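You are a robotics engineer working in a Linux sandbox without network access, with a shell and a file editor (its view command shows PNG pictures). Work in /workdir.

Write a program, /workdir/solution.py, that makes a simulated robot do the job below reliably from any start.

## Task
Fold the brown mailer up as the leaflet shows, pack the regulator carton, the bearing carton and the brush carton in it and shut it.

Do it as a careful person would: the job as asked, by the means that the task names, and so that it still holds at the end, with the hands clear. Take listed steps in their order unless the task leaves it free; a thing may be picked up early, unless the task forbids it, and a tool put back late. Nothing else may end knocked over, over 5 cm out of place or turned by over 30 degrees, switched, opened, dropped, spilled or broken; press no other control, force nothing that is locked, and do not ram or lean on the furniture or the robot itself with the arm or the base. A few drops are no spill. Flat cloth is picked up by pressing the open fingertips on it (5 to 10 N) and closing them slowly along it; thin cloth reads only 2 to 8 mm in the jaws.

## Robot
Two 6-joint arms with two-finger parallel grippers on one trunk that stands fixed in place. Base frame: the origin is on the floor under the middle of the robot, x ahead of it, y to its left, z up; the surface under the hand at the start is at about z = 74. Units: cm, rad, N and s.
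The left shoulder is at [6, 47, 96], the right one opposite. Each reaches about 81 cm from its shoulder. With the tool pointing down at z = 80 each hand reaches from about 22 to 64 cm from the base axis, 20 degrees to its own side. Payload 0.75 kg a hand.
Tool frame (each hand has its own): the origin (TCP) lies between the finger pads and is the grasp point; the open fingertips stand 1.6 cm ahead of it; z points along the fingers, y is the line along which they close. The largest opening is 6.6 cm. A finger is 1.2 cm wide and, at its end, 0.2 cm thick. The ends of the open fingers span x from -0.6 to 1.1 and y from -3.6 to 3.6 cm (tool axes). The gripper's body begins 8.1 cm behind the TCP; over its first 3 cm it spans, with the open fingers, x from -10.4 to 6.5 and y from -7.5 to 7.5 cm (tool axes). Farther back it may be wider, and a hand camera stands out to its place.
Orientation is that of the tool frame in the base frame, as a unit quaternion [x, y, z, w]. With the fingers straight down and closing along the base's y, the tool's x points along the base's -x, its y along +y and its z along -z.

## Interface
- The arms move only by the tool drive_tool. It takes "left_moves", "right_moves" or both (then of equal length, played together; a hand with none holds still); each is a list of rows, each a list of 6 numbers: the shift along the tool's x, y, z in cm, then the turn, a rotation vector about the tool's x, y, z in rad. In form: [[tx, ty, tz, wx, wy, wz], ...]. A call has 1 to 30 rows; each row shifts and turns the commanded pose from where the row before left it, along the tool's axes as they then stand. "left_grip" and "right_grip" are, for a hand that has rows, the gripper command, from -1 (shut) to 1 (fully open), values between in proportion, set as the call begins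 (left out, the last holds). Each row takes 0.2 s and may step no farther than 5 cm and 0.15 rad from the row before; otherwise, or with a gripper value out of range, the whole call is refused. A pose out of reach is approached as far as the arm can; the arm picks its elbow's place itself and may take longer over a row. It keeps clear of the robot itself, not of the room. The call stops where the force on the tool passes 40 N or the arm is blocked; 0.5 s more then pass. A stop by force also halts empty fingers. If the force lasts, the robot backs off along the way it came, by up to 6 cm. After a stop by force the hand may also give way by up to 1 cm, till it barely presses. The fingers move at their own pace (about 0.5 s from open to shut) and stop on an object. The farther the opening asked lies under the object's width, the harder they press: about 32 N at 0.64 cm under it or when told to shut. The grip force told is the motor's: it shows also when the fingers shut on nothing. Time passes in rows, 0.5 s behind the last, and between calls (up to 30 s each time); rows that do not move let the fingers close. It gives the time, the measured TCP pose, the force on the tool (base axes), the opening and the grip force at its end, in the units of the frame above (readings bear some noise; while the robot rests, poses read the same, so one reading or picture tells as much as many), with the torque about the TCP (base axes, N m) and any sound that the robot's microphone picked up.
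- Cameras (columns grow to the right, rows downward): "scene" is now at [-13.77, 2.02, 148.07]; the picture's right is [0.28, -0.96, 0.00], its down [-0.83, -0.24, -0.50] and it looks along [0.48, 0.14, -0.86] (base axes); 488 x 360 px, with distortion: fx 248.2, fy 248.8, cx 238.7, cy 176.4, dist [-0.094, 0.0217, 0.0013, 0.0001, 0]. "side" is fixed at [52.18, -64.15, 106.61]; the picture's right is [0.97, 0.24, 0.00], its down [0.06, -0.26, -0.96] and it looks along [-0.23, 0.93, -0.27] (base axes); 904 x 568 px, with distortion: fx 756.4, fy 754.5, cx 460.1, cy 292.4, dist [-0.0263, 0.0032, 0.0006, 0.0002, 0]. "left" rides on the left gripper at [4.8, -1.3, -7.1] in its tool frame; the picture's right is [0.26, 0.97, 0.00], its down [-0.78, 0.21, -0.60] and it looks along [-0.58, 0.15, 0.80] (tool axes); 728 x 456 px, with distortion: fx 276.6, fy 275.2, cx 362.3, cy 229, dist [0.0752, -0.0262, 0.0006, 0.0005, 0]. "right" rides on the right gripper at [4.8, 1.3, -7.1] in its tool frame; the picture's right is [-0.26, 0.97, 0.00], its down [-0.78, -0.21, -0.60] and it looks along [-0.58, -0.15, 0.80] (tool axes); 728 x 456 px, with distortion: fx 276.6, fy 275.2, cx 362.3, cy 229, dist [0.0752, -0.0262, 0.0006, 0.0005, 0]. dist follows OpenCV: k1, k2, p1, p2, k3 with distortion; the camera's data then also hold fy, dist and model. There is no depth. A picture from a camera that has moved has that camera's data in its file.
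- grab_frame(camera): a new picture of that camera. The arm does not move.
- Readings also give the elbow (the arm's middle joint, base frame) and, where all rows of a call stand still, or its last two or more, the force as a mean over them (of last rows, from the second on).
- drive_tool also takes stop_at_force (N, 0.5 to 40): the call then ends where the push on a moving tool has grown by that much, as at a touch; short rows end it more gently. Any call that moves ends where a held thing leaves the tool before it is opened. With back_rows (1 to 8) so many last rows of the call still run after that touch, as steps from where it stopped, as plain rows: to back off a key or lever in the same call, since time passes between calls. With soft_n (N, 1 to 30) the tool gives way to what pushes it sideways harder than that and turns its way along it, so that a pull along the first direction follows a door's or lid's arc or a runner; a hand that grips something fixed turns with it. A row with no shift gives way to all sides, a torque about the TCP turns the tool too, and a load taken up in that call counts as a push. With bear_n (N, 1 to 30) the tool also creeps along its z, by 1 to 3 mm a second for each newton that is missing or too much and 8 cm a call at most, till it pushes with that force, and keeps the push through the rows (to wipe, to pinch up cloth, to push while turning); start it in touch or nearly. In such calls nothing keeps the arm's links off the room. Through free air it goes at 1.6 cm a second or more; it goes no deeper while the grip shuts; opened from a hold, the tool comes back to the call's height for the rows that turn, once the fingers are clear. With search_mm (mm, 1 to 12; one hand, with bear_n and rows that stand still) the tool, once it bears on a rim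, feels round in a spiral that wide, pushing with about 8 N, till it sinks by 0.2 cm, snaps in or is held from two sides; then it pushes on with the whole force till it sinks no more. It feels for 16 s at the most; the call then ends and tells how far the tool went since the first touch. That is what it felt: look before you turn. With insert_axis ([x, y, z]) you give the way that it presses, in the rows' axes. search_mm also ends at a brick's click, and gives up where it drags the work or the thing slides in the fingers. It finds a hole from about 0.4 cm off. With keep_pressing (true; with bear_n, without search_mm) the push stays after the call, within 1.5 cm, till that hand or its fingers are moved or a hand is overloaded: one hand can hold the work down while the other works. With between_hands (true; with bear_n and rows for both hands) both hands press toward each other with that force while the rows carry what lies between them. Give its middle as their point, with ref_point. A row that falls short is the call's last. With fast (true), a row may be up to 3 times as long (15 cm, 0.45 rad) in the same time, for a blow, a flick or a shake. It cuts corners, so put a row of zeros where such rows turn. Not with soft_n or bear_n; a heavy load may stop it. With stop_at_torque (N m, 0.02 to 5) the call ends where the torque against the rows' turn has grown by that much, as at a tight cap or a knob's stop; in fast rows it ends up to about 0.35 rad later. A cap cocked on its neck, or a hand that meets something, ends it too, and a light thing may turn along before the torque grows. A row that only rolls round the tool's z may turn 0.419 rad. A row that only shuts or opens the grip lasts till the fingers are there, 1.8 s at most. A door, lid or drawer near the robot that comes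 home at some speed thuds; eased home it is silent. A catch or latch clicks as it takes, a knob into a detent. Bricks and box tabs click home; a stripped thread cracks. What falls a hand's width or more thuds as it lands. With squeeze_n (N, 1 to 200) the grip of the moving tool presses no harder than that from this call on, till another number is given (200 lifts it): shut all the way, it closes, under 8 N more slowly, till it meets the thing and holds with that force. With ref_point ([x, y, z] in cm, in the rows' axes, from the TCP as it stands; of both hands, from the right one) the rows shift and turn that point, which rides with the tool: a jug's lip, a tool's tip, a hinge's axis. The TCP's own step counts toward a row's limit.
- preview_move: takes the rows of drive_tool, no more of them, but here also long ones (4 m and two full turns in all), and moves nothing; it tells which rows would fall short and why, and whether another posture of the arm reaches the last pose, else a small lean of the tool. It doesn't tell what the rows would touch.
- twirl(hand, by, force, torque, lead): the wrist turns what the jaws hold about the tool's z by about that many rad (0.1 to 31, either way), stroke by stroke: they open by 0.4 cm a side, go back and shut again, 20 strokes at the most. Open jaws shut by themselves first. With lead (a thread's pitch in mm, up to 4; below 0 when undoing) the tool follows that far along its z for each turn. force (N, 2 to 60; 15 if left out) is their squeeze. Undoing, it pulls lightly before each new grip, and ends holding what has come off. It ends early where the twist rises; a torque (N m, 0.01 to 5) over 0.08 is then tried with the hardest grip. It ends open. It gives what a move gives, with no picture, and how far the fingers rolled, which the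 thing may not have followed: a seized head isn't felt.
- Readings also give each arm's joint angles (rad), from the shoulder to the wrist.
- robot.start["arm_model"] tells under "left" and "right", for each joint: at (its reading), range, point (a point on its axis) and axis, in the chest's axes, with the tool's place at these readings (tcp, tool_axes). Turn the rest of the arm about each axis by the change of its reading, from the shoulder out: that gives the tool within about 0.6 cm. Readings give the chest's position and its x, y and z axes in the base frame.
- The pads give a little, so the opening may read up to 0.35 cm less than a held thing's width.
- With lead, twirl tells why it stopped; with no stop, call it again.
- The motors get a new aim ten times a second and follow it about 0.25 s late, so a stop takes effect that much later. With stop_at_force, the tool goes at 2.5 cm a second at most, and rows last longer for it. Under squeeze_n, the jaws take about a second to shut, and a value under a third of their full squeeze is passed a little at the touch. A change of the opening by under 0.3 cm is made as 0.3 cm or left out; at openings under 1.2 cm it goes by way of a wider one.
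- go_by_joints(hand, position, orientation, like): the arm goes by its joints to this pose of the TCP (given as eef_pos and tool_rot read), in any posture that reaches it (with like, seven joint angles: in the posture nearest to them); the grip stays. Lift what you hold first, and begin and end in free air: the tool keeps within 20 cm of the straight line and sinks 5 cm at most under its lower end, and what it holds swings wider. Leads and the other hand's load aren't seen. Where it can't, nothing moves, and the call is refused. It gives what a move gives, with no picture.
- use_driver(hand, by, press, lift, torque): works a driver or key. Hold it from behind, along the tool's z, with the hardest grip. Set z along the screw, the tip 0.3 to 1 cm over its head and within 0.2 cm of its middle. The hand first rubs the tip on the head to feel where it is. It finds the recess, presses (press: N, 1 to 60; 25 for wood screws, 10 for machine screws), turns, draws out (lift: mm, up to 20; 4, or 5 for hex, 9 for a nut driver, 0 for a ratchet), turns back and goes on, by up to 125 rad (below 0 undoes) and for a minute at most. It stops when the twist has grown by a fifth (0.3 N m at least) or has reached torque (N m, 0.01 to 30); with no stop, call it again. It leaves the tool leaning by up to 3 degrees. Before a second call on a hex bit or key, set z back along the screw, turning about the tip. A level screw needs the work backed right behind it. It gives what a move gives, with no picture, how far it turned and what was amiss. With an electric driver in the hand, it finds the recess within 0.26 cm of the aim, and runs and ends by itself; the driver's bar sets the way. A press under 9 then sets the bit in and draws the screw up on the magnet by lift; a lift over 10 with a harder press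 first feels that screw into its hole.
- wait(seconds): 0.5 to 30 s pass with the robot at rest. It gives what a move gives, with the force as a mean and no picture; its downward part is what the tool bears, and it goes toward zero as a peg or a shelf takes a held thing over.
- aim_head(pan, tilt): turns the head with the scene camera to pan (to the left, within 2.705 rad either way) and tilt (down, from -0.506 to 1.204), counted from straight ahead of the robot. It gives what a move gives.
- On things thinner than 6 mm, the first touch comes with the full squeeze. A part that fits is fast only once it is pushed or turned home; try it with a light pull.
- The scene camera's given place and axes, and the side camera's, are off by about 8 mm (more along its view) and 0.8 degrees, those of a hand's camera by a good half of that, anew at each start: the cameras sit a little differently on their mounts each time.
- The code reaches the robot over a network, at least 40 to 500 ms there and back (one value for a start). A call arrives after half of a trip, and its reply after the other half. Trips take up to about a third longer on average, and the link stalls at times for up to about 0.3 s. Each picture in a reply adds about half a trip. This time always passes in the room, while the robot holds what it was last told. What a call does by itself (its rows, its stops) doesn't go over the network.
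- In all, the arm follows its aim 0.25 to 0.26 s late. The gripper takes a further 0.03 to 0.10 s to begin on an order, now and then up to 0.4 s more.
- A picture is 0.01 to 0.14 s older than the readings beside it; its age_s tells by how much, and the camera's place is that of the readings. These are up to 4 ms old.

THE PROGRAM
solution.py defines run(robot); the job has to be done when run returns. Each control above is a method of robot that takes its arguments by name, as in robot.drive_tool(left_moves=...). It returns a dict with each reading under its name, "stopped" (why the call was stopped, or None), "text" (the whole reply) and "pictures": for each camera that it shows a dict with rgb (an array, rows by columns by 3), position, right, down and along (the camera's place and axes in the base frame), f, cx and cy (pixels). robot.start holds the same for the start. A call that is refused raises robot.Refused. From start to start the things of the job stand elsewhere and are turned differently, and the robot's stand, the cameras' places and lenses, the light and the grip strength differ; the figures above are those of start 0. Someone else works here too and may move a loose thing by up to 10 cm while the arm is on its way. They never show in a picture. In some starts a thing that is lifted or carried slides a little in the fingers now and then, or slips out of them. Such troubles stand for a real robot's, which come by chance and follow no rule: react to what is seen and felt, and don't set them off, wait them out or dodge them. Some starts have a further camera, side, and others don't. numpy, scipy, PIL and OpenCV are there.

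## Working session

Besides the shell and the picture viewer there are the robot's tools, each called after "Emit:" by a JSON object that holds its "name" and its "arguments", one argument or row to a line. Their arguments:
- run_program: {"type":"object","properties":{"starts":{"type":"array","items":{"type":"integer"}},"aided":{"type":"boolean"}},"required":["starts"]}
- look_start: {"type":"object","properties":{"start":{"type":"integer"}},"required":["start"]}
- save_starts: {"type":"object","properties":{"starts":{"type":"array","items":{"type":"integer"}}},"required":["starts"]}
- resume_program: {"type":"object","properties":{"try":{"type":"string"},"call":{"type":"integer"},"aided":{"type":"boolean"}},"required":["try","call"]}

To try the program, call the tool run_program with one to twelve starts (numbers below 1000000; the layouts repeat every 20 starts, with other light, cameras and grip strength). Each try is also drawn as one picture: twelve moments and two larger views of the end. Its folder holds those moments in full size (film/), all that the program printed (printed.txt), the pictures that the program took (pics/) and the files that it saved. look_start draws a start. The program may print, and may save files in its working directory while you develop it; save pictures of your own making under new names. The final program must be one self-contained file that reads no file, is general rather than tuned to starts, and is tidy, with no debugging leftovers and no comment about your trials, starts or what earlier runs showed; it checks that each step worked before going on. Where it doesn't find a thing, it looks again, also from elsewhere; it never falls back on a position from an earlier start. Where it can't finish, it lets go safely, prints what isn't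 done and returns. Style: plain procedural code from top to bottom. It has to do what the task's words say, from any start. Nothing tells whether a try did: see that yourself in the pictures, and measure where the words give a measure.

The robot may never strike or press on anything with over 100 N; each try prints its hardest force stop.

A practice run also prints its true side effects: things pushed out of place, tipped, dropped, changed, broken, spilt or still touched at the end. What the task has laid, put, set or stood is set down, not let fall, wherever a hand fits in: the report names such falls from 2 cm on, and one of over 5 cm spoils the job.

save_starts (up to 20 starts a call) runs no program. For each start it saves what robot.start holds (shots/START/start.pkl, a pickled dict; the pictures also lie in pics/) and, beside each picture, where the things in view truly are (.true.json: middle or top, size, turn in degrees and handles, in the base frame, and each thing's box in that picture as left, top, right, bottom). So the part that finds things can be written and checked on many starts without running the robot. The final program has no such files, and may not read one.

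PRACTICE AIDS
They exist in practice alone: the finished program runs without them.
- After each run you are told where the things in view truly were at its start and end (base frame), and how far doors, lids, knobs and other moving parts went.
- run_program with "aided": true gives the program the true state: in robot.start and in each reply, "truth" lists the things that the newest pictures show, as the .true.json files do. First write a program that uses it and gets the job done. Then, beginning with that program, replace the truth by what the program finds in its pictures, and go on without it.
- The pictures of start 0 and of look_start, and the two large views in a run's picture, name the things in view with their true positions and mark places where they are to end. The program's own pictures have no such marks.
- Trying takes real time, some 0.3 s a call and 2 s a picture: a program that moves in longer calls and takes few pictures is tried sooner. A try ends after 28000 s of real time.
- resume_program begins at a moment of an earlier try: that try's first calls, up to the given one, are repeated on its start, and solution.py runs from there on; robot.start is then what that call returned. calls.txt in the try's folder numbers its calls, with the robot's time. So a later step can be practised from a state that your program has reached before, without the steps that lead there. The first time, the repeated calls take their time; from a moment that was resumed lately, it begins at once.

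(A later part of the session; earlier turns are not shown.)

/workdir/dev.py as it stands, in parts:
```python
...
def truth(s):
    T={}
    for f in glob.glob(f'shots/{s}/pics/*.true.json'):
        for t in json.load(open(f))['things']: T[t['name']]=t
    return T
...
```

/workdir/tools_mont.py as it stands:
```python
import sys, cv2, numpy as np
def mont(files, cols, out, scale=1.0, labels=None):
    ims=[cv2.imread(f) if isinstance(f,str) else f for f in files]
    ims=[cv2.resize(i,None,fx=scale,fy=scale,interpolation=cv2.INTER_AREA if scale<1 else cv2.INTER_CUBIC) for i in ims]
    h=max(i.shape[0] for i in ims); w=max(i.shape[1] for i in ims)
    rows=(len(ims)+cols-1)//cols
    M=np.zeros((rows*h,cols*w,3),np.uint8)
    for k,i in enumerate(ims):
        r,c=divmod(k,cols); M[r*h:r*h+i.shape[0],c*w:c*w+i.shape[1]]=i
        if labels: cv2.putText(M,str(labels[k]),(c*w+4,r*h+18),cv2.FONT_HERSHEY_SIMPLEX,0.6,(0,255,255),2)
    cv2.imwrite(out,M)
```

```bash
cd /workdir && ls && cat kin.py && cat mot.py && cat solution.py
```

```text
__pycache__
dev.py
kin.py
mot.py
mot0.py
pics
runs
shots
show.py
solution.py
start0
tmp
tools_mont.py
vis0.py
import numpy as np
from scipy.spatial.transform import Rotation as Rot

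SIDE = {'left': 1.0, 'right': -1.0}
UPPER, BEND, FORE, HAND = 30.594, 0.1974, 30.0, 19.97
Q_LOW = np.array([-3.05, -1.81, 0.035, -3.05, -1.83, -3.05])
Q_HIGH = np.array([3.05, 1.221, 3.10, 3.05, 2.19, 3.05])

def rx(a):
    c, s = np.cos(a), np.sin(a); return np.array([[1, 0, 0], [0, c, -s], [0, s, c]])
def ry(a):
    c, s = np.cos(a), np.sin(a); return np.array([[c, 0, s], [0, 1, 0], [-s, 0, c]])
def rz(a):
    c, s = np.cos(a), np.sin(a); return np.array([[c, -s, 0], [s, c, 0], [0, 0, 1]])
def shoulder(h): return np.array([6.0, 47.0 * SIDE[h], 96.0])
def fk(h, q, links=False):
    s = -SIDE[h]
    A = rz(s * q[0])
    e = shoulder(h) + A @ ry(q[1] + BEND) @ [0, 0, UPPER]
    F = A @ ry(q[1] + q[2])
    w = e + F[:, 2] * FORE
    R = F @ rz(s * q[3]) @ ry(q[4]) @ rz(s * q[5])
    if links: return e, w, w + R[:, 2] * HAND, R
    return w + R[:, 2] * HAND, R
def ik(h, p, R, near=None):
    s = -SIDE[h]
    d = np.asarray(p) - R[:, 2] * HAND - shoulder(h)
    az = np.arctan2(d[1], d[0]); r = np.hypot(d[0], d[1]); L = np.hypot(r, d[2])
    if L > UPPER + FORE - 0.02: return None
    up = np.arctan2(r, d[2]) - np.arccos(np.clip((UPPER**2 + L*L - FORE**2) / (2*UPPER*L), -1, 1))
    fo = np.arctan2(r - UPPER*np.sin(up), d[2] - UPPER*np.cos(up))
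    M = (rz(az) @ ry(fo)).T @ R
    b = np.arccos(np.clip(M[2, 2], -1, 1)); a = np.arctan2(M[1, 2], M[0, 2]); c = np.arctan2(M[2, 1], -M[2, 0])
    wrap = lambda x: (x + np.pi) % (2*np.pi) - np.pi
    c1 = np.array([s*az, up - BEND, fo - up + BEND, s*a, b, s*c])
    c2 = np.array([s*az, up - BEND, fo - up + BEND, s*wrap(a+np.pi), -b, s*wrap(c+np.pi)])
    if near is None: return c1
    return min((c1, c2), key=lambda q: np.abs(q - near).sum())
def joints(r, h): return np.array(r[h + '_joint angles'])[[0, 1, 3, 4, 5, 6]]
def pose(r, h): return np.array(r[h + '_eef_pos']), Rot.from_quat(r[h + '_tool_rot']).as_matrix()
def axes(h, q):
    s = -SIDE[h]
    A = rz(s * q[0]); F = A @ ry(q[1] + q[2]); G = F @ rz(s * q[3]); R = G @ ry(q[4])
    e, w, p, _ = fk(h, q, True)
    return np.array([[0, 0, s], A[:, 1], A[:, 1], s * F[:, 2], G[:, 1], s * R[:, 2]]), np.array([shoulder(h), shoulder(h), e, w, w, w])
def jac(h, q, p):
    a, o = axes(h, q)
    return np.vstack([np.cross(a, p - o).T, a.T])
import numpy as np, pickle, re
from kin import *
S = {}
STIFF = np.array([55., 280., 220., 12., 60., 10.])
SLACK = np.array([0.002, 0.010, 0.009, 0.005, 0.006, 0.004])
def V(*a): return np.array(a, float)
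def unit(v):
    v = np.asarray(v, float); return v / np.linalg.norm(v)
def frame(z, y):
    z = unit(z); y = np.asarray(y, float); y = unit(y - z * (y @ z))
    return np.column_stack([np.cross(y, z), y, z])
def note(*a):
    print(*[np.round(x, 2) if isinstance(x, (np.ndarray, float)) else x for x in a], file=S['file'], flush=True)
def keep(r):
    S['calls'] += 1
    if 'left_eef_pos' in r: S['r'] = {k: v for k, v in r.items() if k != 'pictures'}
    if 'truth' in r: S['truth'] = r['truth']
    return r
def mark(name):
    note('MARK', name, S['calls'], 't', S['r']['time'])
    pickle.dump({k: v for k, v in S.items() if k != 'file'}, open(f'mark_{name}.pkl', 'wb'))
def restore(path):
    S.update(pickle.load(open(path, 'rb'))); S['file'] = open('log.txt', 'w')
def begin(robot):
    S.update(log=[], calls=-1, file=open('log.txt', 'w')); keep(robot.start)
    S['cmd'] = {h: pose(robot.start, h) for h in SIDE}
    S['off'] = {h: np.zeros(6) for h in SIDE}
    S['lead'] = {h: np.zeros(6) for h in SIDE}
    S['aim'] = {h: q_now(h) for h in SIDE}
    S['push'] = {h: np.zeros(3) for h in SIDE}
def q_now(h):
    q = joints(S['r'], h); p = fk(h, q)[0]
    return q + np.linalg.pinv(jac(h, q, p)[:3], 0.05) @ (S['r'][h + '_eef_pos'] - p) + S['off'][h]
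def tip_of(h, q):
    p, R = fk(h, q); return p + 1.6 * R[:, 2], R
def tip(h): return tip_of(h, q_now(h))
def aim(h): return (*tip_of(h, S['aim'][h]), S['push'][h])
def between(a, b, t):
    w = Rot.from_matrix(a[1].T @ b[1]).as_rotvec()
    fa, fb = [x[2] if len(x) > 2 else np.zeros(3) for x in (a, b)]
    return a[0] + (b[0] - a[0]) * t, a[1] @ Rot.from_rotvec(w * t).as_matrix(), fa + (fb - fa) * t
def steps(a, b, step, turn=0.125):
    return int(max(1, np.ceil(np.linalg.norm(b[0]-a[0]) / step), np.ceil(Rot.from_matrix(a[1].T @ b[1]).magnitude() / turn)))
def solve(h, t, near):
    q = ik(h, t[0] - 1.6 * t[1][:, 2], t[1], near)
    if q is None or (q - S['off'][h] < Q_LOW).any() or (q - S['off'][h] > Q_HIGH).any(): raise ValueError(f'{h} cannot reach {t[0].round(1)} {t[1][:,2].round(2)} {q}')
    return q
def move(robot, paths, grips={}, step=3.0, free=False, **opt):
    dense = {h: [aim(h)] for h in paths}
    for k in range(max(len(v) for v in paths.values())):
        ends = {h: (dense[h][-1], v[min(k, len(v)-1)]) for h, v in paths.items()}
        n = max(steps(a, b, step) for a, b in ends.values())
        for h, (a, b) in ends.items():
            dense[h] += [between(a, b, (i+1)/n) for i in range(n)]
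    plan = {}
    for h, v in dense.items():
        q, lead = S['aim'][h], S['lead'][h]; plan[h] = [(q, lead, S['cmd'][h], None)]
        for t in v[1:]:
            q2 = solve(h, t, q); lead = np.clip(lead + 4 * (q2 - q), -SLACK, SLACK); q = q2
            plan[h].append((q, lead, fk(h, q + lead - S['off'][h] + jac(h, q, t[0])[:3].T @ t[2] / 100 / STIFF), t[2]))
    for i0 in range(0, len(v) - 1, 30):
        args = dict(opt)
        for h, v in plan.items():
            seg = [s[2] for s in v[i0:i0+31]]
            args[h+'_moves'] = [[round(float(x), 5) for x in (*(a[1].T @ (b[0]-a[0])), *Rot.from_matrix(a[1].T @ b[1]).as_rotvec())] for a, b in zip(seg, seg[1:])]
            S['aim'][h], S['lead'][h], S['cmd'][h], S['push'][h] = v[i0 + len(seg) - 1]
            if h in grips: args[h+'_grip'] = grips[h]
        r = keep(robot.drive_tool(**args))
        extra = [l for l in r['text'].split('\n') if not re.match(r'stops so far|left_|right_|chest|head|time|(left|right) joints', l)]
        for h in paths: note(S['calls'], h, 'aim', aim(h)[0], 'err', tip(h)[0] - aim(h)[0], 'F', r[h+'_contact_force'], 'w', r[h+'_grip_width'], *[e[:90] for e in extra])
        S['log'].append((dict(S['cmd']), S['r']))
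        if r['stopped'] or 'short by' in r['text']:
            for h in paths:
                S['aim'][h], S['cmd'][h], S['lead'][h], S['push'][h] = q_now(h), pose(r, h), np.zeros(6), np.zeros(3)
                row = re.search(r'in row (\d+)', r['text'])
                if row and "row's line" in r['text']:
                    a, b = [s[2] for s in plan[h][i0 + int(row[1]) - 1:][:2]]
                    d = b[0] - a[0]
                    S['cmd'][h] = (a[0] + d * (d @ (pose(r, h)[0] - a[0])) / (d @ d + 1e-9), b[1])
            return False
    if free:
        for h in paths:
            S['cmd'][h] = between(S['cmd'][h], fk(h, q_now(h) - S['off'][h] + S['lead'][h]), 0.7)[:2]
    return True
def jump(robot, h, t):
    q = solve(h, t, None); p, R = fk(h, q - S['off'][h])
    r = keep(robot.go_by_joints(hand=h, position=p.tolist(), orientation=Rot.from_matrix(R).as_quat().tolist(), like=np.insert(q, 2, 0).tolist()))
    S['aim'][h], S['cmd'][h], S['lead'][h] = q, (p, R), np.zeros(6)
    note(S['calls'], h, 'jump', t[0], 'err', tip(h)[0] - t[0], r['stopped'])
def look(robot, c):
    r = keep(robot.grab_frame(camera=c))
    return r['pictures'][c]
def angles(tag=''):
    T = {t['name']: t for t in S['truth']}
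    m = T.get('brown mailer', {})
    note('  ANG', tag, m.get('centre'), m.get('yaw'), m.get('tilt'), {''.join(w[0] for w in n.split()[2:]): round(t['now']) for n, t in T.items() if 'now' in t})
def spy(robot, tag='', cams=('side',)):
    for c in cams: look(robot, c)
    angles(f"{tag}#{S['calls']}")

def touch(robot, h, depth=1.5, way=(0, 0, -1), force=6):
    p, R, _ = aim(h)
    hit = not move(robot, {h: [(p + unit(way) * depth, R)]}, step=0.15, stop_at_force=force)
    note('  touch', hit, tip(h)[0])
    return tip(h)[0]
def press(robot, h, force):
    move(robot, {h: [(*tip(h), V(0, 0, -force))]})
import sys; sys.path.insert(0,'/workdir')
from mot import *
def run(robot):
    begin(robot)
    S['off']={'left':np.radians([0.3,-0.3,0.3,-0.4,-0.9,-0.6]),'right':np.radians([-1.5,0.7,-1,2.1,2.6,0.7])}
    B=rz(np.radians(-92.65)); C=V(35.5,1.3,74.0)
    W=lambda p,z,y,f=(0,0,0):(C+B@V(*p),B@frame(z,y),B@V(*f))
    D=frame((0,0,-1),(0,1,0))
    move(robot,{'left':[(V(35,12,92),D)],'right':[(V(35,-25,90),D)]},{'left':-1,'right':0},free=True)
    w=S['r']['right_grip_width']
    hold=lambda z,u=0,v=0:W((-3+u,v,z),(0.6,0,-1),(-1,0,0))
    for z in (4,1.2):
        move(robot,{'left':[hold(z)]},free=True)
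    touch(robot,'left'); press(robot,'left',20)
    look(robot,'scene')
    def T(n): return {t['name']:t for t in S['truth']}['brown mailer'+n]
    for t,F in ((0.5,5),(0.85,5),(0.2,5),(0.5,9)):
        C[:2]=T('')['centre'][:2]
        def push(u,z,f=(0,0,0)):
            p,R,f=W((u,0,z),(-t,0,-1),(-1,0,0),f); return p+R[:,1]*w/2,R,f
        for z in (4,1.0):
            move(robot,{'right':[push(23.9,z-0.3)]},free=True)
        z0=touch(robot,'right')[2]-push(23.9,0)[0][2]
        move(robot,{'right':[push(23.9,z0),push(23.2,z0),push(23.2,z0,(-F,0,-2))]},step=0.4)
        spy(robot,'0',('right',))
        arc=lambda a,r=14.4,F=F:push(8.82+r*np.cos(np.radians(a)),z0+r*np.sin(np.radians(a)),(-F*np.cos(np.radians(a)),0,-F*np.sin(np.radians(a))))
        for a in (0.5,1,2,5):
            move(robot,{'right':[arc(a)]},step=0.3); note(T('')['centre'],T(' right inner wall')['centre'])
        spy(robot,'10',('right',))
        if T(' right inner wall')['centre'][2]>74.6: break
    mark('b')
```

```bash
cd /workdir && cat vis0.py && cat dev.py && cat show.py && cat tmp/b2.py && ls runs runs/009_start10 runs/009_start10/pics && cat runs/009_start10/calls.txt
```

```text
import numpy as np, cv2
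from scipy.spatial.transform import Rotation as Rot
from scipy.optimize import least_squares
from scipy.ndimage import map_coordinates
from dev import project
HALF=np.array([(0,29.75),(5.0,29.75),(5.9,29.57),(6.65,29.08),(7.12,28.3),(7.3,27.4),(7.3,23.55),(7.72,23.5),(7.72,22.7),(13.7,20.65),(13.7,17.6),(12.6,15.9),(11.2,14.4),(9.5,13.25),(7.9,12.7),
 (8.5,12.3),(11.4,12.05),(13.85,10.7),(13.85,6.2),(13.6,5.85),(15.75,5.75),(15.8,5.4),(23.2,5.1),(23.2,3.95),(23.45,3.8),(23.45,2.1),(23.2,1.95),(23.2,0),
 (23.2,-1.95),(23.45,-2.1),(23.45,-3.8),(23.2,-3.95),(23.2,-5.1),(15.8,-5.4),(15.75,-5.75),(13.6,-5.85),(13.85,-6.2),(13.85,-10.7),(11.4,-12.05),(8.5,-12.3),(8.5,-12.55),(1.05,-12.55),(0.75,-11.8),(0,-11.5)])
def outline(H):
    return np.vstack([H,H[-2:0:-1]*[-1,1]])
def cardness(rgb):
    f=cv2.GaussianBlur(rgb.astype(np.float32),(0,0),0.7)
    r,g,b=f[...,0],f[...,1],f[...,2]
    return r-g, f.max(-1)
def moved(cam,x):
    R=Rot.from_rotvec(x[3:6]).as_matrix(); c=dict(cam)
    c['position']=np.asarray(cam['position'])+x[:3]
    for k in ('right','down','along'): c[k]=R@cam[k]
    return c
def samples(H,step=0.5):
    O=outline(H); out=[]
    for i in range(len(O)):
        a,b=O[i],O[(i+1)%len(O)]; L=np.linalg.norm(b-a)
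        if L<0.8: continue
        n=int(L/step)
        for t in (np.arange(n)+0.5)/n: out.append((i,t))
    return np.array([o[0] for o in out]),np.array([o[1] for o in out])
def pts(H,idx,t):
    O=outline(H); a,b=O[idx],O[(idx+1)%len(O)]; d=b-a; d/=np.linalg.norm(d,axis=1)[:,None]
    return a+(b-a)*t[:,None], np.stack([-d[:,1],d[:,0]],1)
def world(P,m,z):
    c,s=np.cos(m[2]),np.sin(m[2])
    return np.stack([m[0]+c*P[:,0]-s*P[:,1],m[1]+s*P[:,0]+c*P[:,1],np.broadcast_to(z,len(P))],1)
def match(cam,m,H,idx,t,rng,C,V):
    P,N=pts(H,idx,t); W=world(P,m,74.3); W2=world(P+0.1*N,m,74.3)
    facing=((np.asarray(cam['position'])-W)*(W2-W)).sum(1)>0
    uv=project(cam,W); n=project(cam,W2)-uv
    T=project(cam,world(P+0.1*np.stack([N[:,1],-N[:,0]],1),m,74.3))-uv; T/=np.linalg.norm(T,axis=1)[:,None]
    n=n-T*(n*T).sum(1)[:,None]; n/=np.linalg.norm(n,axis=1)[:,None]
    s=np.arange(-rng-3,rng+3.1,0.5)
    X=np.nan_to_num(uv[:,None]+n[:,None]*s[None,:,None],nan=-99)
    c=map_coordinates(C,[X[...,1],X[...,0]],order=1,cval=np.nan); v=map_coordinates(V,[X[...,1],X[...,0]],order=1,cval=np.nan)
    g=c[:,4:-8]-c[:,8:-4]
    ok=(c[:,:-12]>8)&(c[:,12:]<-4)
    g=np.where(ok,g,0); g=np.nan_to_num(g); j=g.argmax(1); i=np.arange(len(j)); good=(g[i,j]>6)&(j>0)&(j<g.shape[1]-1)
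    j=np.clip(j,1,g.shape[1]-2); den=g[i,j-1]-2*g[i,j]+g[i,j+1]; off=np.where(den<0,0.5*(g[i,j-1]-g[i,j+1])/np.minimum(den,-1e-6),0)
    q=uv+n*(s[6:-6][j]+0.5*off)[:,None]
    return good,q,n,np.where(facing,74.15,74.3)
def fit(cam,m,H):
    idx,t=samples(H); C,V=cardness(cam['rgb']); x=np.zeros(6)
    for rng in (25,20,12,6,3,3):
        good,q,n,z=match(moved(cam,x),m,H,idx,t,rng,C,V)
        W=world(pts(H,idx,t)[0],m,z)[good]
        f=lambda x:np.concatenate([np.nan_to_num(((project(moved(cam,x),W)-q[good])*n[good]).sum(1)),x[:3]/2,x[3:]/0.1])
        x=least_squares(f,x,loss='soft_l1',f_scale=rng/6,x_scale=[1,1,1,.03,.03,.03]).x
    return x,(idx[good],t[good],q[good],n[good],z[good]),np.median(np.abs(f(x)))
import json,glob,pickle,numpy as np,cv2
from tools_mont import mont
def project(cam,P):
    P=np.asarray(P,float)-np.asarray(cam['position'])
    x=P@np.asarray(cam['right']); y=P@np.asarray(cam['down']); z=P@np.asarray(cam['along'])
    z=np.where(z>1e-3,z,np.nan)
    x=x/z;y=y/z;r2=x*x+y*y
    k1,k2,p1,p2,k3=cam['dist']
    r2=np.where(r2<2.9,r2,np.nan)
    g=1+k1*r2+k2*r2*r2+k3*r2**3
    xd=x*g+2*p1*x*y+p2*(r2+2*x*x); yd=y*g+p1*(r2+2*y*y)+2*p2*x*y
    return np.stack([cam['f']*xd+cam['cx'],cam['fy']*yd+cam['cy']],-1)
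def loadcam(png):
    c=json.load(open(png[:-4]+'.json')); c['rgb']=cv2.imread(png)[:,:,::-1].copy(); return c
def truth(s):
    T={}
    for f in glob.glob(f'shots/{s}/pics/*.true.json'):
        for t in json.load(open(f))['things']: T[t['name']]=t
    return T
def start(s): return pickle.load(open(f'shots/{s}/start.pkl','rb'))
def warp(cam,G):
    uv=np.nan_to_num(project(cam,G),nan=-10).astype(np.float32)
    return cv2.remap(cam['rgb'],uv[...,0],uv[...,1],cv2.INTER_LINEAR)
import sys,glob,os,cv2
from tools_mont import mont
# usage: show.py [run-glob] cam cols scale [x0 y0 x1 y1] ; newest run by default
a=sys.argv[1:]
d=sorted(glob.glob('runs/'+(a[0] if a[0]!='-' else '')+'*'))[-1]
fs=[f for f in sorted(glob.glob(d+'/pics/*.png')) if any(f.endswith('_'+c+'.png') for c in a[1].split(',')) and not os.path.basename(f).startswith('000')]
sel=os.environ.get('SEL')
if sel: fs=eval('fs['+sel+']') if ':' in sel else [f for f in fs if int(os.path.basename(f).split('_')[0]) in eval('['+sel+']')]
ims=[cv2.imread(f) for f in fs]
if len(a)>4: x0,y0,x1,y1=map(int,a[4:8]); ims=[i[y0:y1,x0:x1] for i in ims]
mont(ims,int(a[2]),'tmp/a.png',scale=float(a[3]),labels=[os.path.basename(f)[:-4] for f in fs]); print(d,len(fs))
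import sys; sys.path.insert(0,'/workdir')
from dev import *
from kin import *
from vis0 import *
np.set_printoptions(linewidth=200,suppress=True)
data=pickle.load(open('tmp/cal.pkl','rb')); H=np.load('tmp/H.npy')
for s in (10,15):
  for h in SIDE:
    D=[d for d in data if d[0]==s and d[1]==h]
    X=[fit(d[2],d[3],H)[0] for d in D]
    for name,ng in (('offsets',0),('+sag',1)):
        A=[];b=[]
        for d,x in zip(D,X):
            q,p,R=d[7:10]; c=np.asarray(d[2]['position']); tip=p+1.6*R[:,2]
            J=jac(h,q,tip); e,w,_,_=fk(h,q,True)
            sk=lambda v:np.array([[0,-v[2],v[1]],[v[2],0,-v[0]],[-v[1],v[0],0]])
            M=np.block([[R,-sk(tip-c)@R],[np.zeros((3,3)),R]])
            B=np.zeros((6,3)); B[:2,:2]=np.eye(2); B[:3,2]=np.cross([0,0,1],tip-[*d[3][:2],0]); B[5,2]=1
            g=jac(h,q,w)[2]*1.0+jac(h,q,w+R[:,2]*10)[2]*1.0
            Jg=J[:,[1,2,4]]*(-g[[1,2,4]]/80)*ng
            W=np.array([1,1,1,20,20,20])[:,None]/0.08
            A.append(W*np.hstack([J,M,B,Jg])); b.append(W[:,0]*np.concatenate([x[:3]+np.cross(x[3:],tip-c),x[3:]]))
        pri=1/np.array([.01,.02,.02,.04,.04,.06,.3,.3,.3,.008,.008,.008,.05,.05,.005,.02,.02,.02])
        A=np.vstack(A+[np.diag(pri)]); b=np.concatenate(b+[np.zeros(len(pri))])
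        z=np.linalg.lstsq(A,b,rcond=None)[0]; r=((A@z-b)[:-len(pri)].reshape(-1,6)/W.T)
        print(s,h,name,'dq',np.degrees(z[:6]).round(1),'cam',z[6:9].round(2),np.degrees(z[9:12]).round(1),z[12:15].round(3),np.degrees(z[15:]).round(1),'rms',r[:,:3].std(0).round(2),np.degrees(r[:,3:].std(0)).round(2))
        if s==10 and h=='right' and ng: print(np.hstack([r[:,:3],np.degrees(r[:,3:])]).round(2))
runs:
002_start10
003_start10
003_start15
004_start0
004_start15
005_start10
006_start10
007_start10
008_start10
009_start10

runs/009_start10:
calls.txt
film
film.png
log.txt
mark_b.pkl
pics
printed.txt
solution.py

runs/009_start10/pics:
000_left.json
000_left.png
000_right.json
000_right.png
000_scene.json
000_scene.png
000_side.json
000_side.png
007_scene.json
007_scene.png
013_right.json
013_right.png
018_right.json
018_right.png
024_right.json
024_right.png
030_right.json
030_right.png
1 2.0 s drive_tool
2 3.8 s drive_tool
3 4.5 s drive_tool
4 7.3 s drive_tool
5 8.1 s drive_tool
6 8.1 s grab_frame
7 9.7 s drive_tool
8 10.5 s drive_tool
9 12.5 s drive_tool
10 13.9 s drive_tool
11 13.9 s grab_frame
12 14.7 s drive_tool
13 15.5 s drive_tool
14 16.2 s drive_tool
15 17.4 s drive_tool
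16 17.5 s grab_frame
17 18.4 s drive_tool
18 19.2 s drive_tool
19 21.2 s drive_tool
20 22.6 s drive_tool
21 22.7 s grab_frame
22 23.5 s drive_tool
23 24.2 s drive_tool
24 25.0 s drive_tool
25 26.1 s drive_tool
26 26.2 s grab_frame
```

View /workdir/start0/pics/000_side.png

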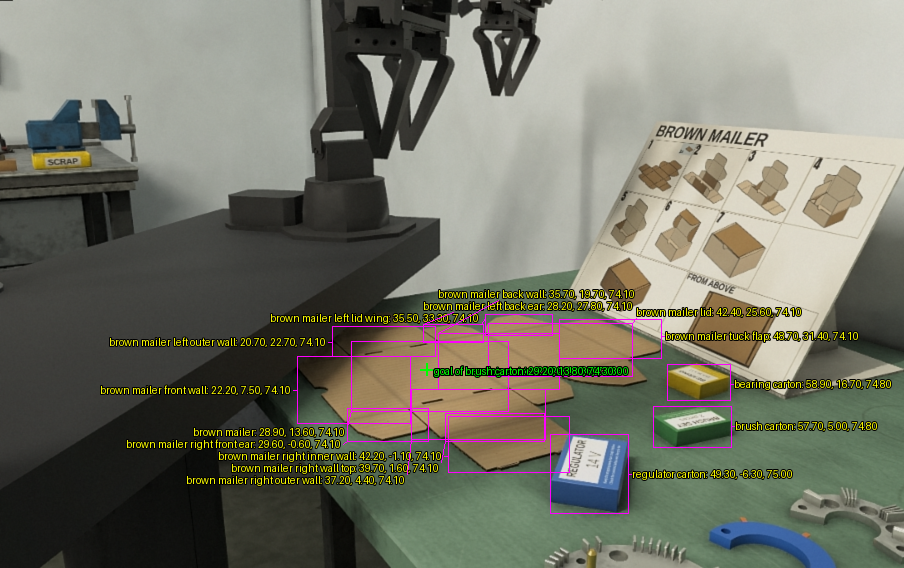

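View /workdir/runs/009_start10/film.png

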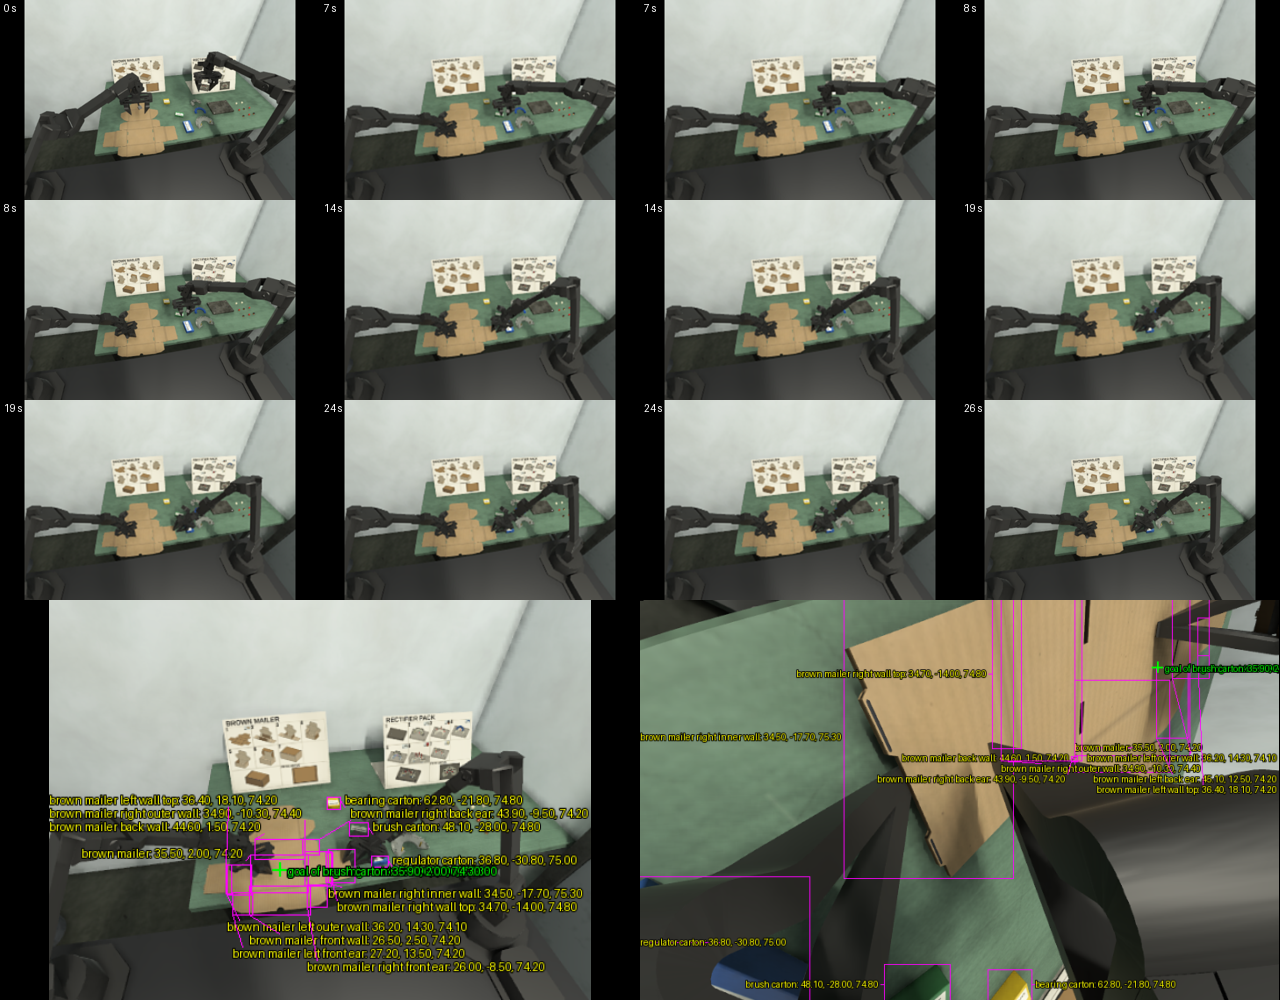

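```bash
cd /workdir && cat runs/009_start10/log.txt && ls tmp && python -c "
from dev import *
T=truth(10)
for k,v in T.items(): print(v)
"
```

```text
1 left aim [35. 12. 92.] err [ 0.1   0.09 -0.29] F [3.7, -4.1, -0.1] w 0.0
1 right aim [ 35. -25.  90.] err [ 0.16 -0.11 -0.19] F [0.2, 0.8, 1.8] w 3.3
2 left aim [35.64  4.3  78.  ] err [-0.06 -0.18  0.3 ] F [0.0, -0.1, 1.2] w 0.0
3 left aim [35.64  4.3  75.2 ] err [ 0.08 -0.08  0.08] F [-0.6, 1.1, 1.1] w 0.0
4 left aim [35.64  4.3  73.7 ] err [ 0.36 -0.34  0.81] F [1.1, -0.8, 2.3] w 0.0 stopped in row 10 (left hand): the force on the tool changed by as much as was asked; the 
  touch True [36.    3.96 74.51]
5 left aim [36.    3.96 74.51] err [-0.07  0.09 -0.03] F [5.3, -10.7, 16.8] w 0.0
7 right aim [ 34.46 -21.1   78.44] err [ 0.23 -0.03  0.19] F [1.1, -0.3, 1.6] w 3.3
8 right aim [ 34.46 -21.1   75.44] err [ 0.04 -0.11  0.08] F [-1.2, 0.1, 2.1] w 3.3
9 right aim [ 34.46 -21.1   73.94] err [ 0.11 -0.11  0.72] F [-0.9, -1.2, 4.5] w 3.27 stopped in row 8 (right hand): the force on the tool changed by as much as was asked; the 
  touch True [ 34.57 -21.21  74.66]
10 right aim [ 34.5  -20.4   74.66] err [0.28 0.43 0.07] F [-1.3, -5.6, 2.4] w 3.38
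  ANG 0#11 [35.5, 1.4, 74.2] -93.0 0 {'riw': 0, 'rwt': 0, 'low': 0, 'bw': 0, 'fw': 0, 'row': 0, 'lbe': 0, 'lfe': 0, 'lwt': 0, 'rbe': 0, 'rfe': 0}
12 right aim [ 34.49 -20.42  74.78] err [0.23 0.7  0.05] F [1.1, -5.1, -1.0] w 3.4
[35.5, 1.7, 74.1] [34.5, -18.1, 74.2]
13 right aim [ 34.49 -20.42  74.91] err [0.11 0.77 0.14] F [1.0, -4.4, -2.4] w 3.38
[35.5, 1.7, 74.1] [34.5, -18.0, 74.3]
14 right aim [ 34.5  -20.41  75.16] err [0.13 0.84 0.13] F [1.7, -2.6, -3.3] w 3.38
[35.5, 1.8, 74.1] [34.5, -18.0, 74.5]
15 right aim [ 34.5  -20.37  75.91] err [-0.19  1.37  0.35] F [1.5, -0.1, -2.9] w 3.3
[35.5, 1.9, 74.1] [34.5, -17.9, 74.3]
  ANG 10#16 [35.5, 1.9, 74.1] -93.0 0 {'riw': 1, 'rwt': 1, 'low': 0, 'bw': 0, 'fw': 0, 'row': 0, 'lbe': 0, 'lfe': 0, 'lwt': 0, 'rfe': 0, 'rbe': 0}
17 right aim [ 34.45 -20.72  78.77] err [ 0.    0.06 -0.05] F [3.6, 1.4, -2.4] w 3.3
18 right aim [ 34.45 -20.72  75.77] err [0.29 0.23 0.32] F [-0.8, -1.4, 1.0] w 3.3
19 right aim [ 34.45 -20.72  74.27] err [0.29 0.02 0.79] F [-0.4, -0.3, 3.8] w 3.24 stopped in row 7 (right hand): the force on the tool changed by as much as was asked; the 
  touch True [ 34.74 -20.7   75.05]
20 right aim [ 34.49 -20.02  75.05] err [-0.04  0.49  0.21] F [-0.9, -1.9, 1.8] w 3.31
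  ANG 0#21 [35.5, 2.0, 74.1] -93.0 0 {'riw': 1, 'rwt': 1, 'low': 0, 'bw': 0, 'fw': 0, 'row': 1, 'lbe': 0, 'lfe': 0, 'lwt': 0, 'rfe': 0, 'rbe': 0}
22 right aim [ 34.48 -20.04  75.18] err [-0.05  0.65  0.15] F [2.0, 0.6, -3.1] w 3.31
[35.5, 2.0, 74.1] [34.5, -17.8, 74.6]
23 right aim [ 34.48 -20.04  75.31] err [0.01 0.7  0.18] F [1.9, 0.1, -4.0] w 3.31
[35.6, 2.0, 74.1] [34.5, -17.8, 74.8]
24 right aim [ 34.48 -20.03  75.56] err [-0.01  0.74  0.25] F [3.0, 0.3, -3.7] w 3.31
[35.6, 2.0, 74.1] [34.5, -17.8, 75.0]
25 right aim [ 34.49 -19.98  76.31] err [-0.41  0.71  0.01] F [3.3, 0.8, -4.3] w 3.31
[35.5, 2.0, 74.2] [34.5, -17.7, 75.3]
  ANG 10#26 [35.5, 2.0, 74.2] -93.0 0 {'riw': 2, 'rwt': 2, 'low': 0, 'bw': 0, 'fw': 0, 'row': 5, 'lbe': 0, 'lfe': 0, 'lwt': 0, 'rfe': 0, 'rbe': 0}
MARK b 26 t 26.1
H.npy
a.png
b.png
b2.py
bundle.py
c.png
cal.pkl
{'name': 'brown mailer', 'centre': [35.5, 1.3, 74.1], 'size': [17.6, 11.3, 0.3], 'yaw': -93.0, 'tilt': 0, 'foot_top_z': [74.0, 74.3], 'box': [267, -2, 467, 165]}
{'name': 'regulator carton', 'centre': [36.8, -30.8, 75.0], 'size': [8.5, 5.2, 2.0], 'yaw': 1.0, 'tilt': 0, 'foot_top_z': [74.0, 76.0], 'box': [-11, -3, 50, 73]}
{'name': 'brown mailer inside', 'top': [35.9, 1.3, 74.3], 'size': [13.2, 8.6], 'yaw': -93.0}
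{'name': 'bearing carton', 'centre': [62.8, -21.8, 74.8], 'size': [4.6, 4.6, 1.7], 'yaw': 87.0, 'tilt': 0, 'foot_top_z': [74.0, 75.7]}
{'name': 'brush carton', 'centre': [48.1, -28.0, 74.8], 'size': [6.2, 3.6, 1.6], 'yaw': 67.0, 'tilt': 0, 'foot_top_z': [74.0, 75.6], 'box': [28, 109, 112, 173]}
{'name': 'brown mailer front wall', 'centre': [26.4, 1.7, 74.1], 'moves': 'turns', 'axis': [0.04, 1.0, 0.0], 'pivot': [29.8, 1.6, 74.1], 'now': -0.0, 'shut_open': [90.0, 0.0], 'box': [310, -2, 488, 58]}
{'name': 'brown mailer back wall', 'centre': [44.6, 0.9, 74.1], 'moves': 'turns', 'axis': [-0.04, -1.0, 0.0], 'pivot': [41.1, 1.1, 74.1], 'now': -0.0, 'shut_open': [90.0, 0.0], 'box': [267, 124, 415, 210]}
{'name': 'brown mailer right outer wall', 'centre': [34.9, -10.9, 74.1], 'moves': 'turns', 'axis': [-1.0, 0.04, 0.0], 'pivot': [35.1, -7.5, 74.1], 'now': -0.0, 'shut_open': [90.0, 0.0], 'box': [193, -3, 280, 122]}
{'name': 'brown mailer left outer wall', 'centre': [36.0, 13.6, 74.1], 'moves': 'turns', 'axis': [1.0, -0.04, 0.0], 'pivot': [35.9, 10.2, 74.1], 'now': -0.0, 'shut_open': [90.0, 0.0], 'box': [417, 56, 530, 180]}
{'name': 'large heat sink', 'centre': [39.2, -43.3, 75.4], 'size': [13.0, 8.9, 2.8], 'yaw': -84.0, 'tilt': 0, 'foot_top_z': [74.0, 76.8]}
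{'name': 'brown mailer right front ear', 'centre': [26.0, -9.3, 74.1], 'handles': [[26.3, -11.2, 74.1]], 'moves': 'turns', 'axis': [-1.0, 0.04, 0.0], 'pivot': [25.9, -6.7, 74.1], 'now': -0.0, 'shut_open': [90.0, 0.0]}
{'name': 'brown mailer right back ear', 'centre': [43.9, -10.1, 74.1], 'handles': [[43.5, -12.0, 74.1]], 'moves': 'turns', 'axis': [-1.0, 0.04, 0.0], 'pivot': [44.3, -7.5, 74.1], 'now': 0.0, 'shut_open': [90.0, 0.0], 'box': [221, 111, 273, 166]}
{'name': 'brown mailer left front ear', 'centre': [27.0, 12.7, 74.1], 'handles': [[27.5, 14.7, 74.1]], 'moves': 'turns', 'axis': [1.0, -0.04, 0.0], 'pivot': [26.7, 10.2, 74.1], 'now': -0.0, 'shut_open': [90.0, 0.0], 'box': [464, -3, 547, 70]}
{'name': 'lead frame', 'centre': [49.9, -44.6, 74.4], 'size': [8.9, 6.4, 0.8], 'yaw': -98.0, 'tilt': 0, 'foot_top_z': [74.0, 74.8]}
{'name': 'brown mailer left back ear', 'centre': [44.9, 11.9, 74.1], 'handles': [[44.6, 13.9, 74.1]], 'moves': 'turns', 'axis': [1.0, -0.04, 0.0], 'pivot': [45.0, 9.4, 74.1], 'now': 0.0, 'shut_open': [90.0, 0.0], 'box': [396, 166, 452, 213]}
{'name': 'brown mailer right wall top', 'centre': [34.8, -14.7, 74.1], 'moves': 'turns', 'axis': [-1.0, 0.04, 0.0], 'pivot': [34.8, -14.4, 74.1], 'now': 0.0, 'shut_open': [90.0, 0.0], 'box': [185, -3, 199, 99]}
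```

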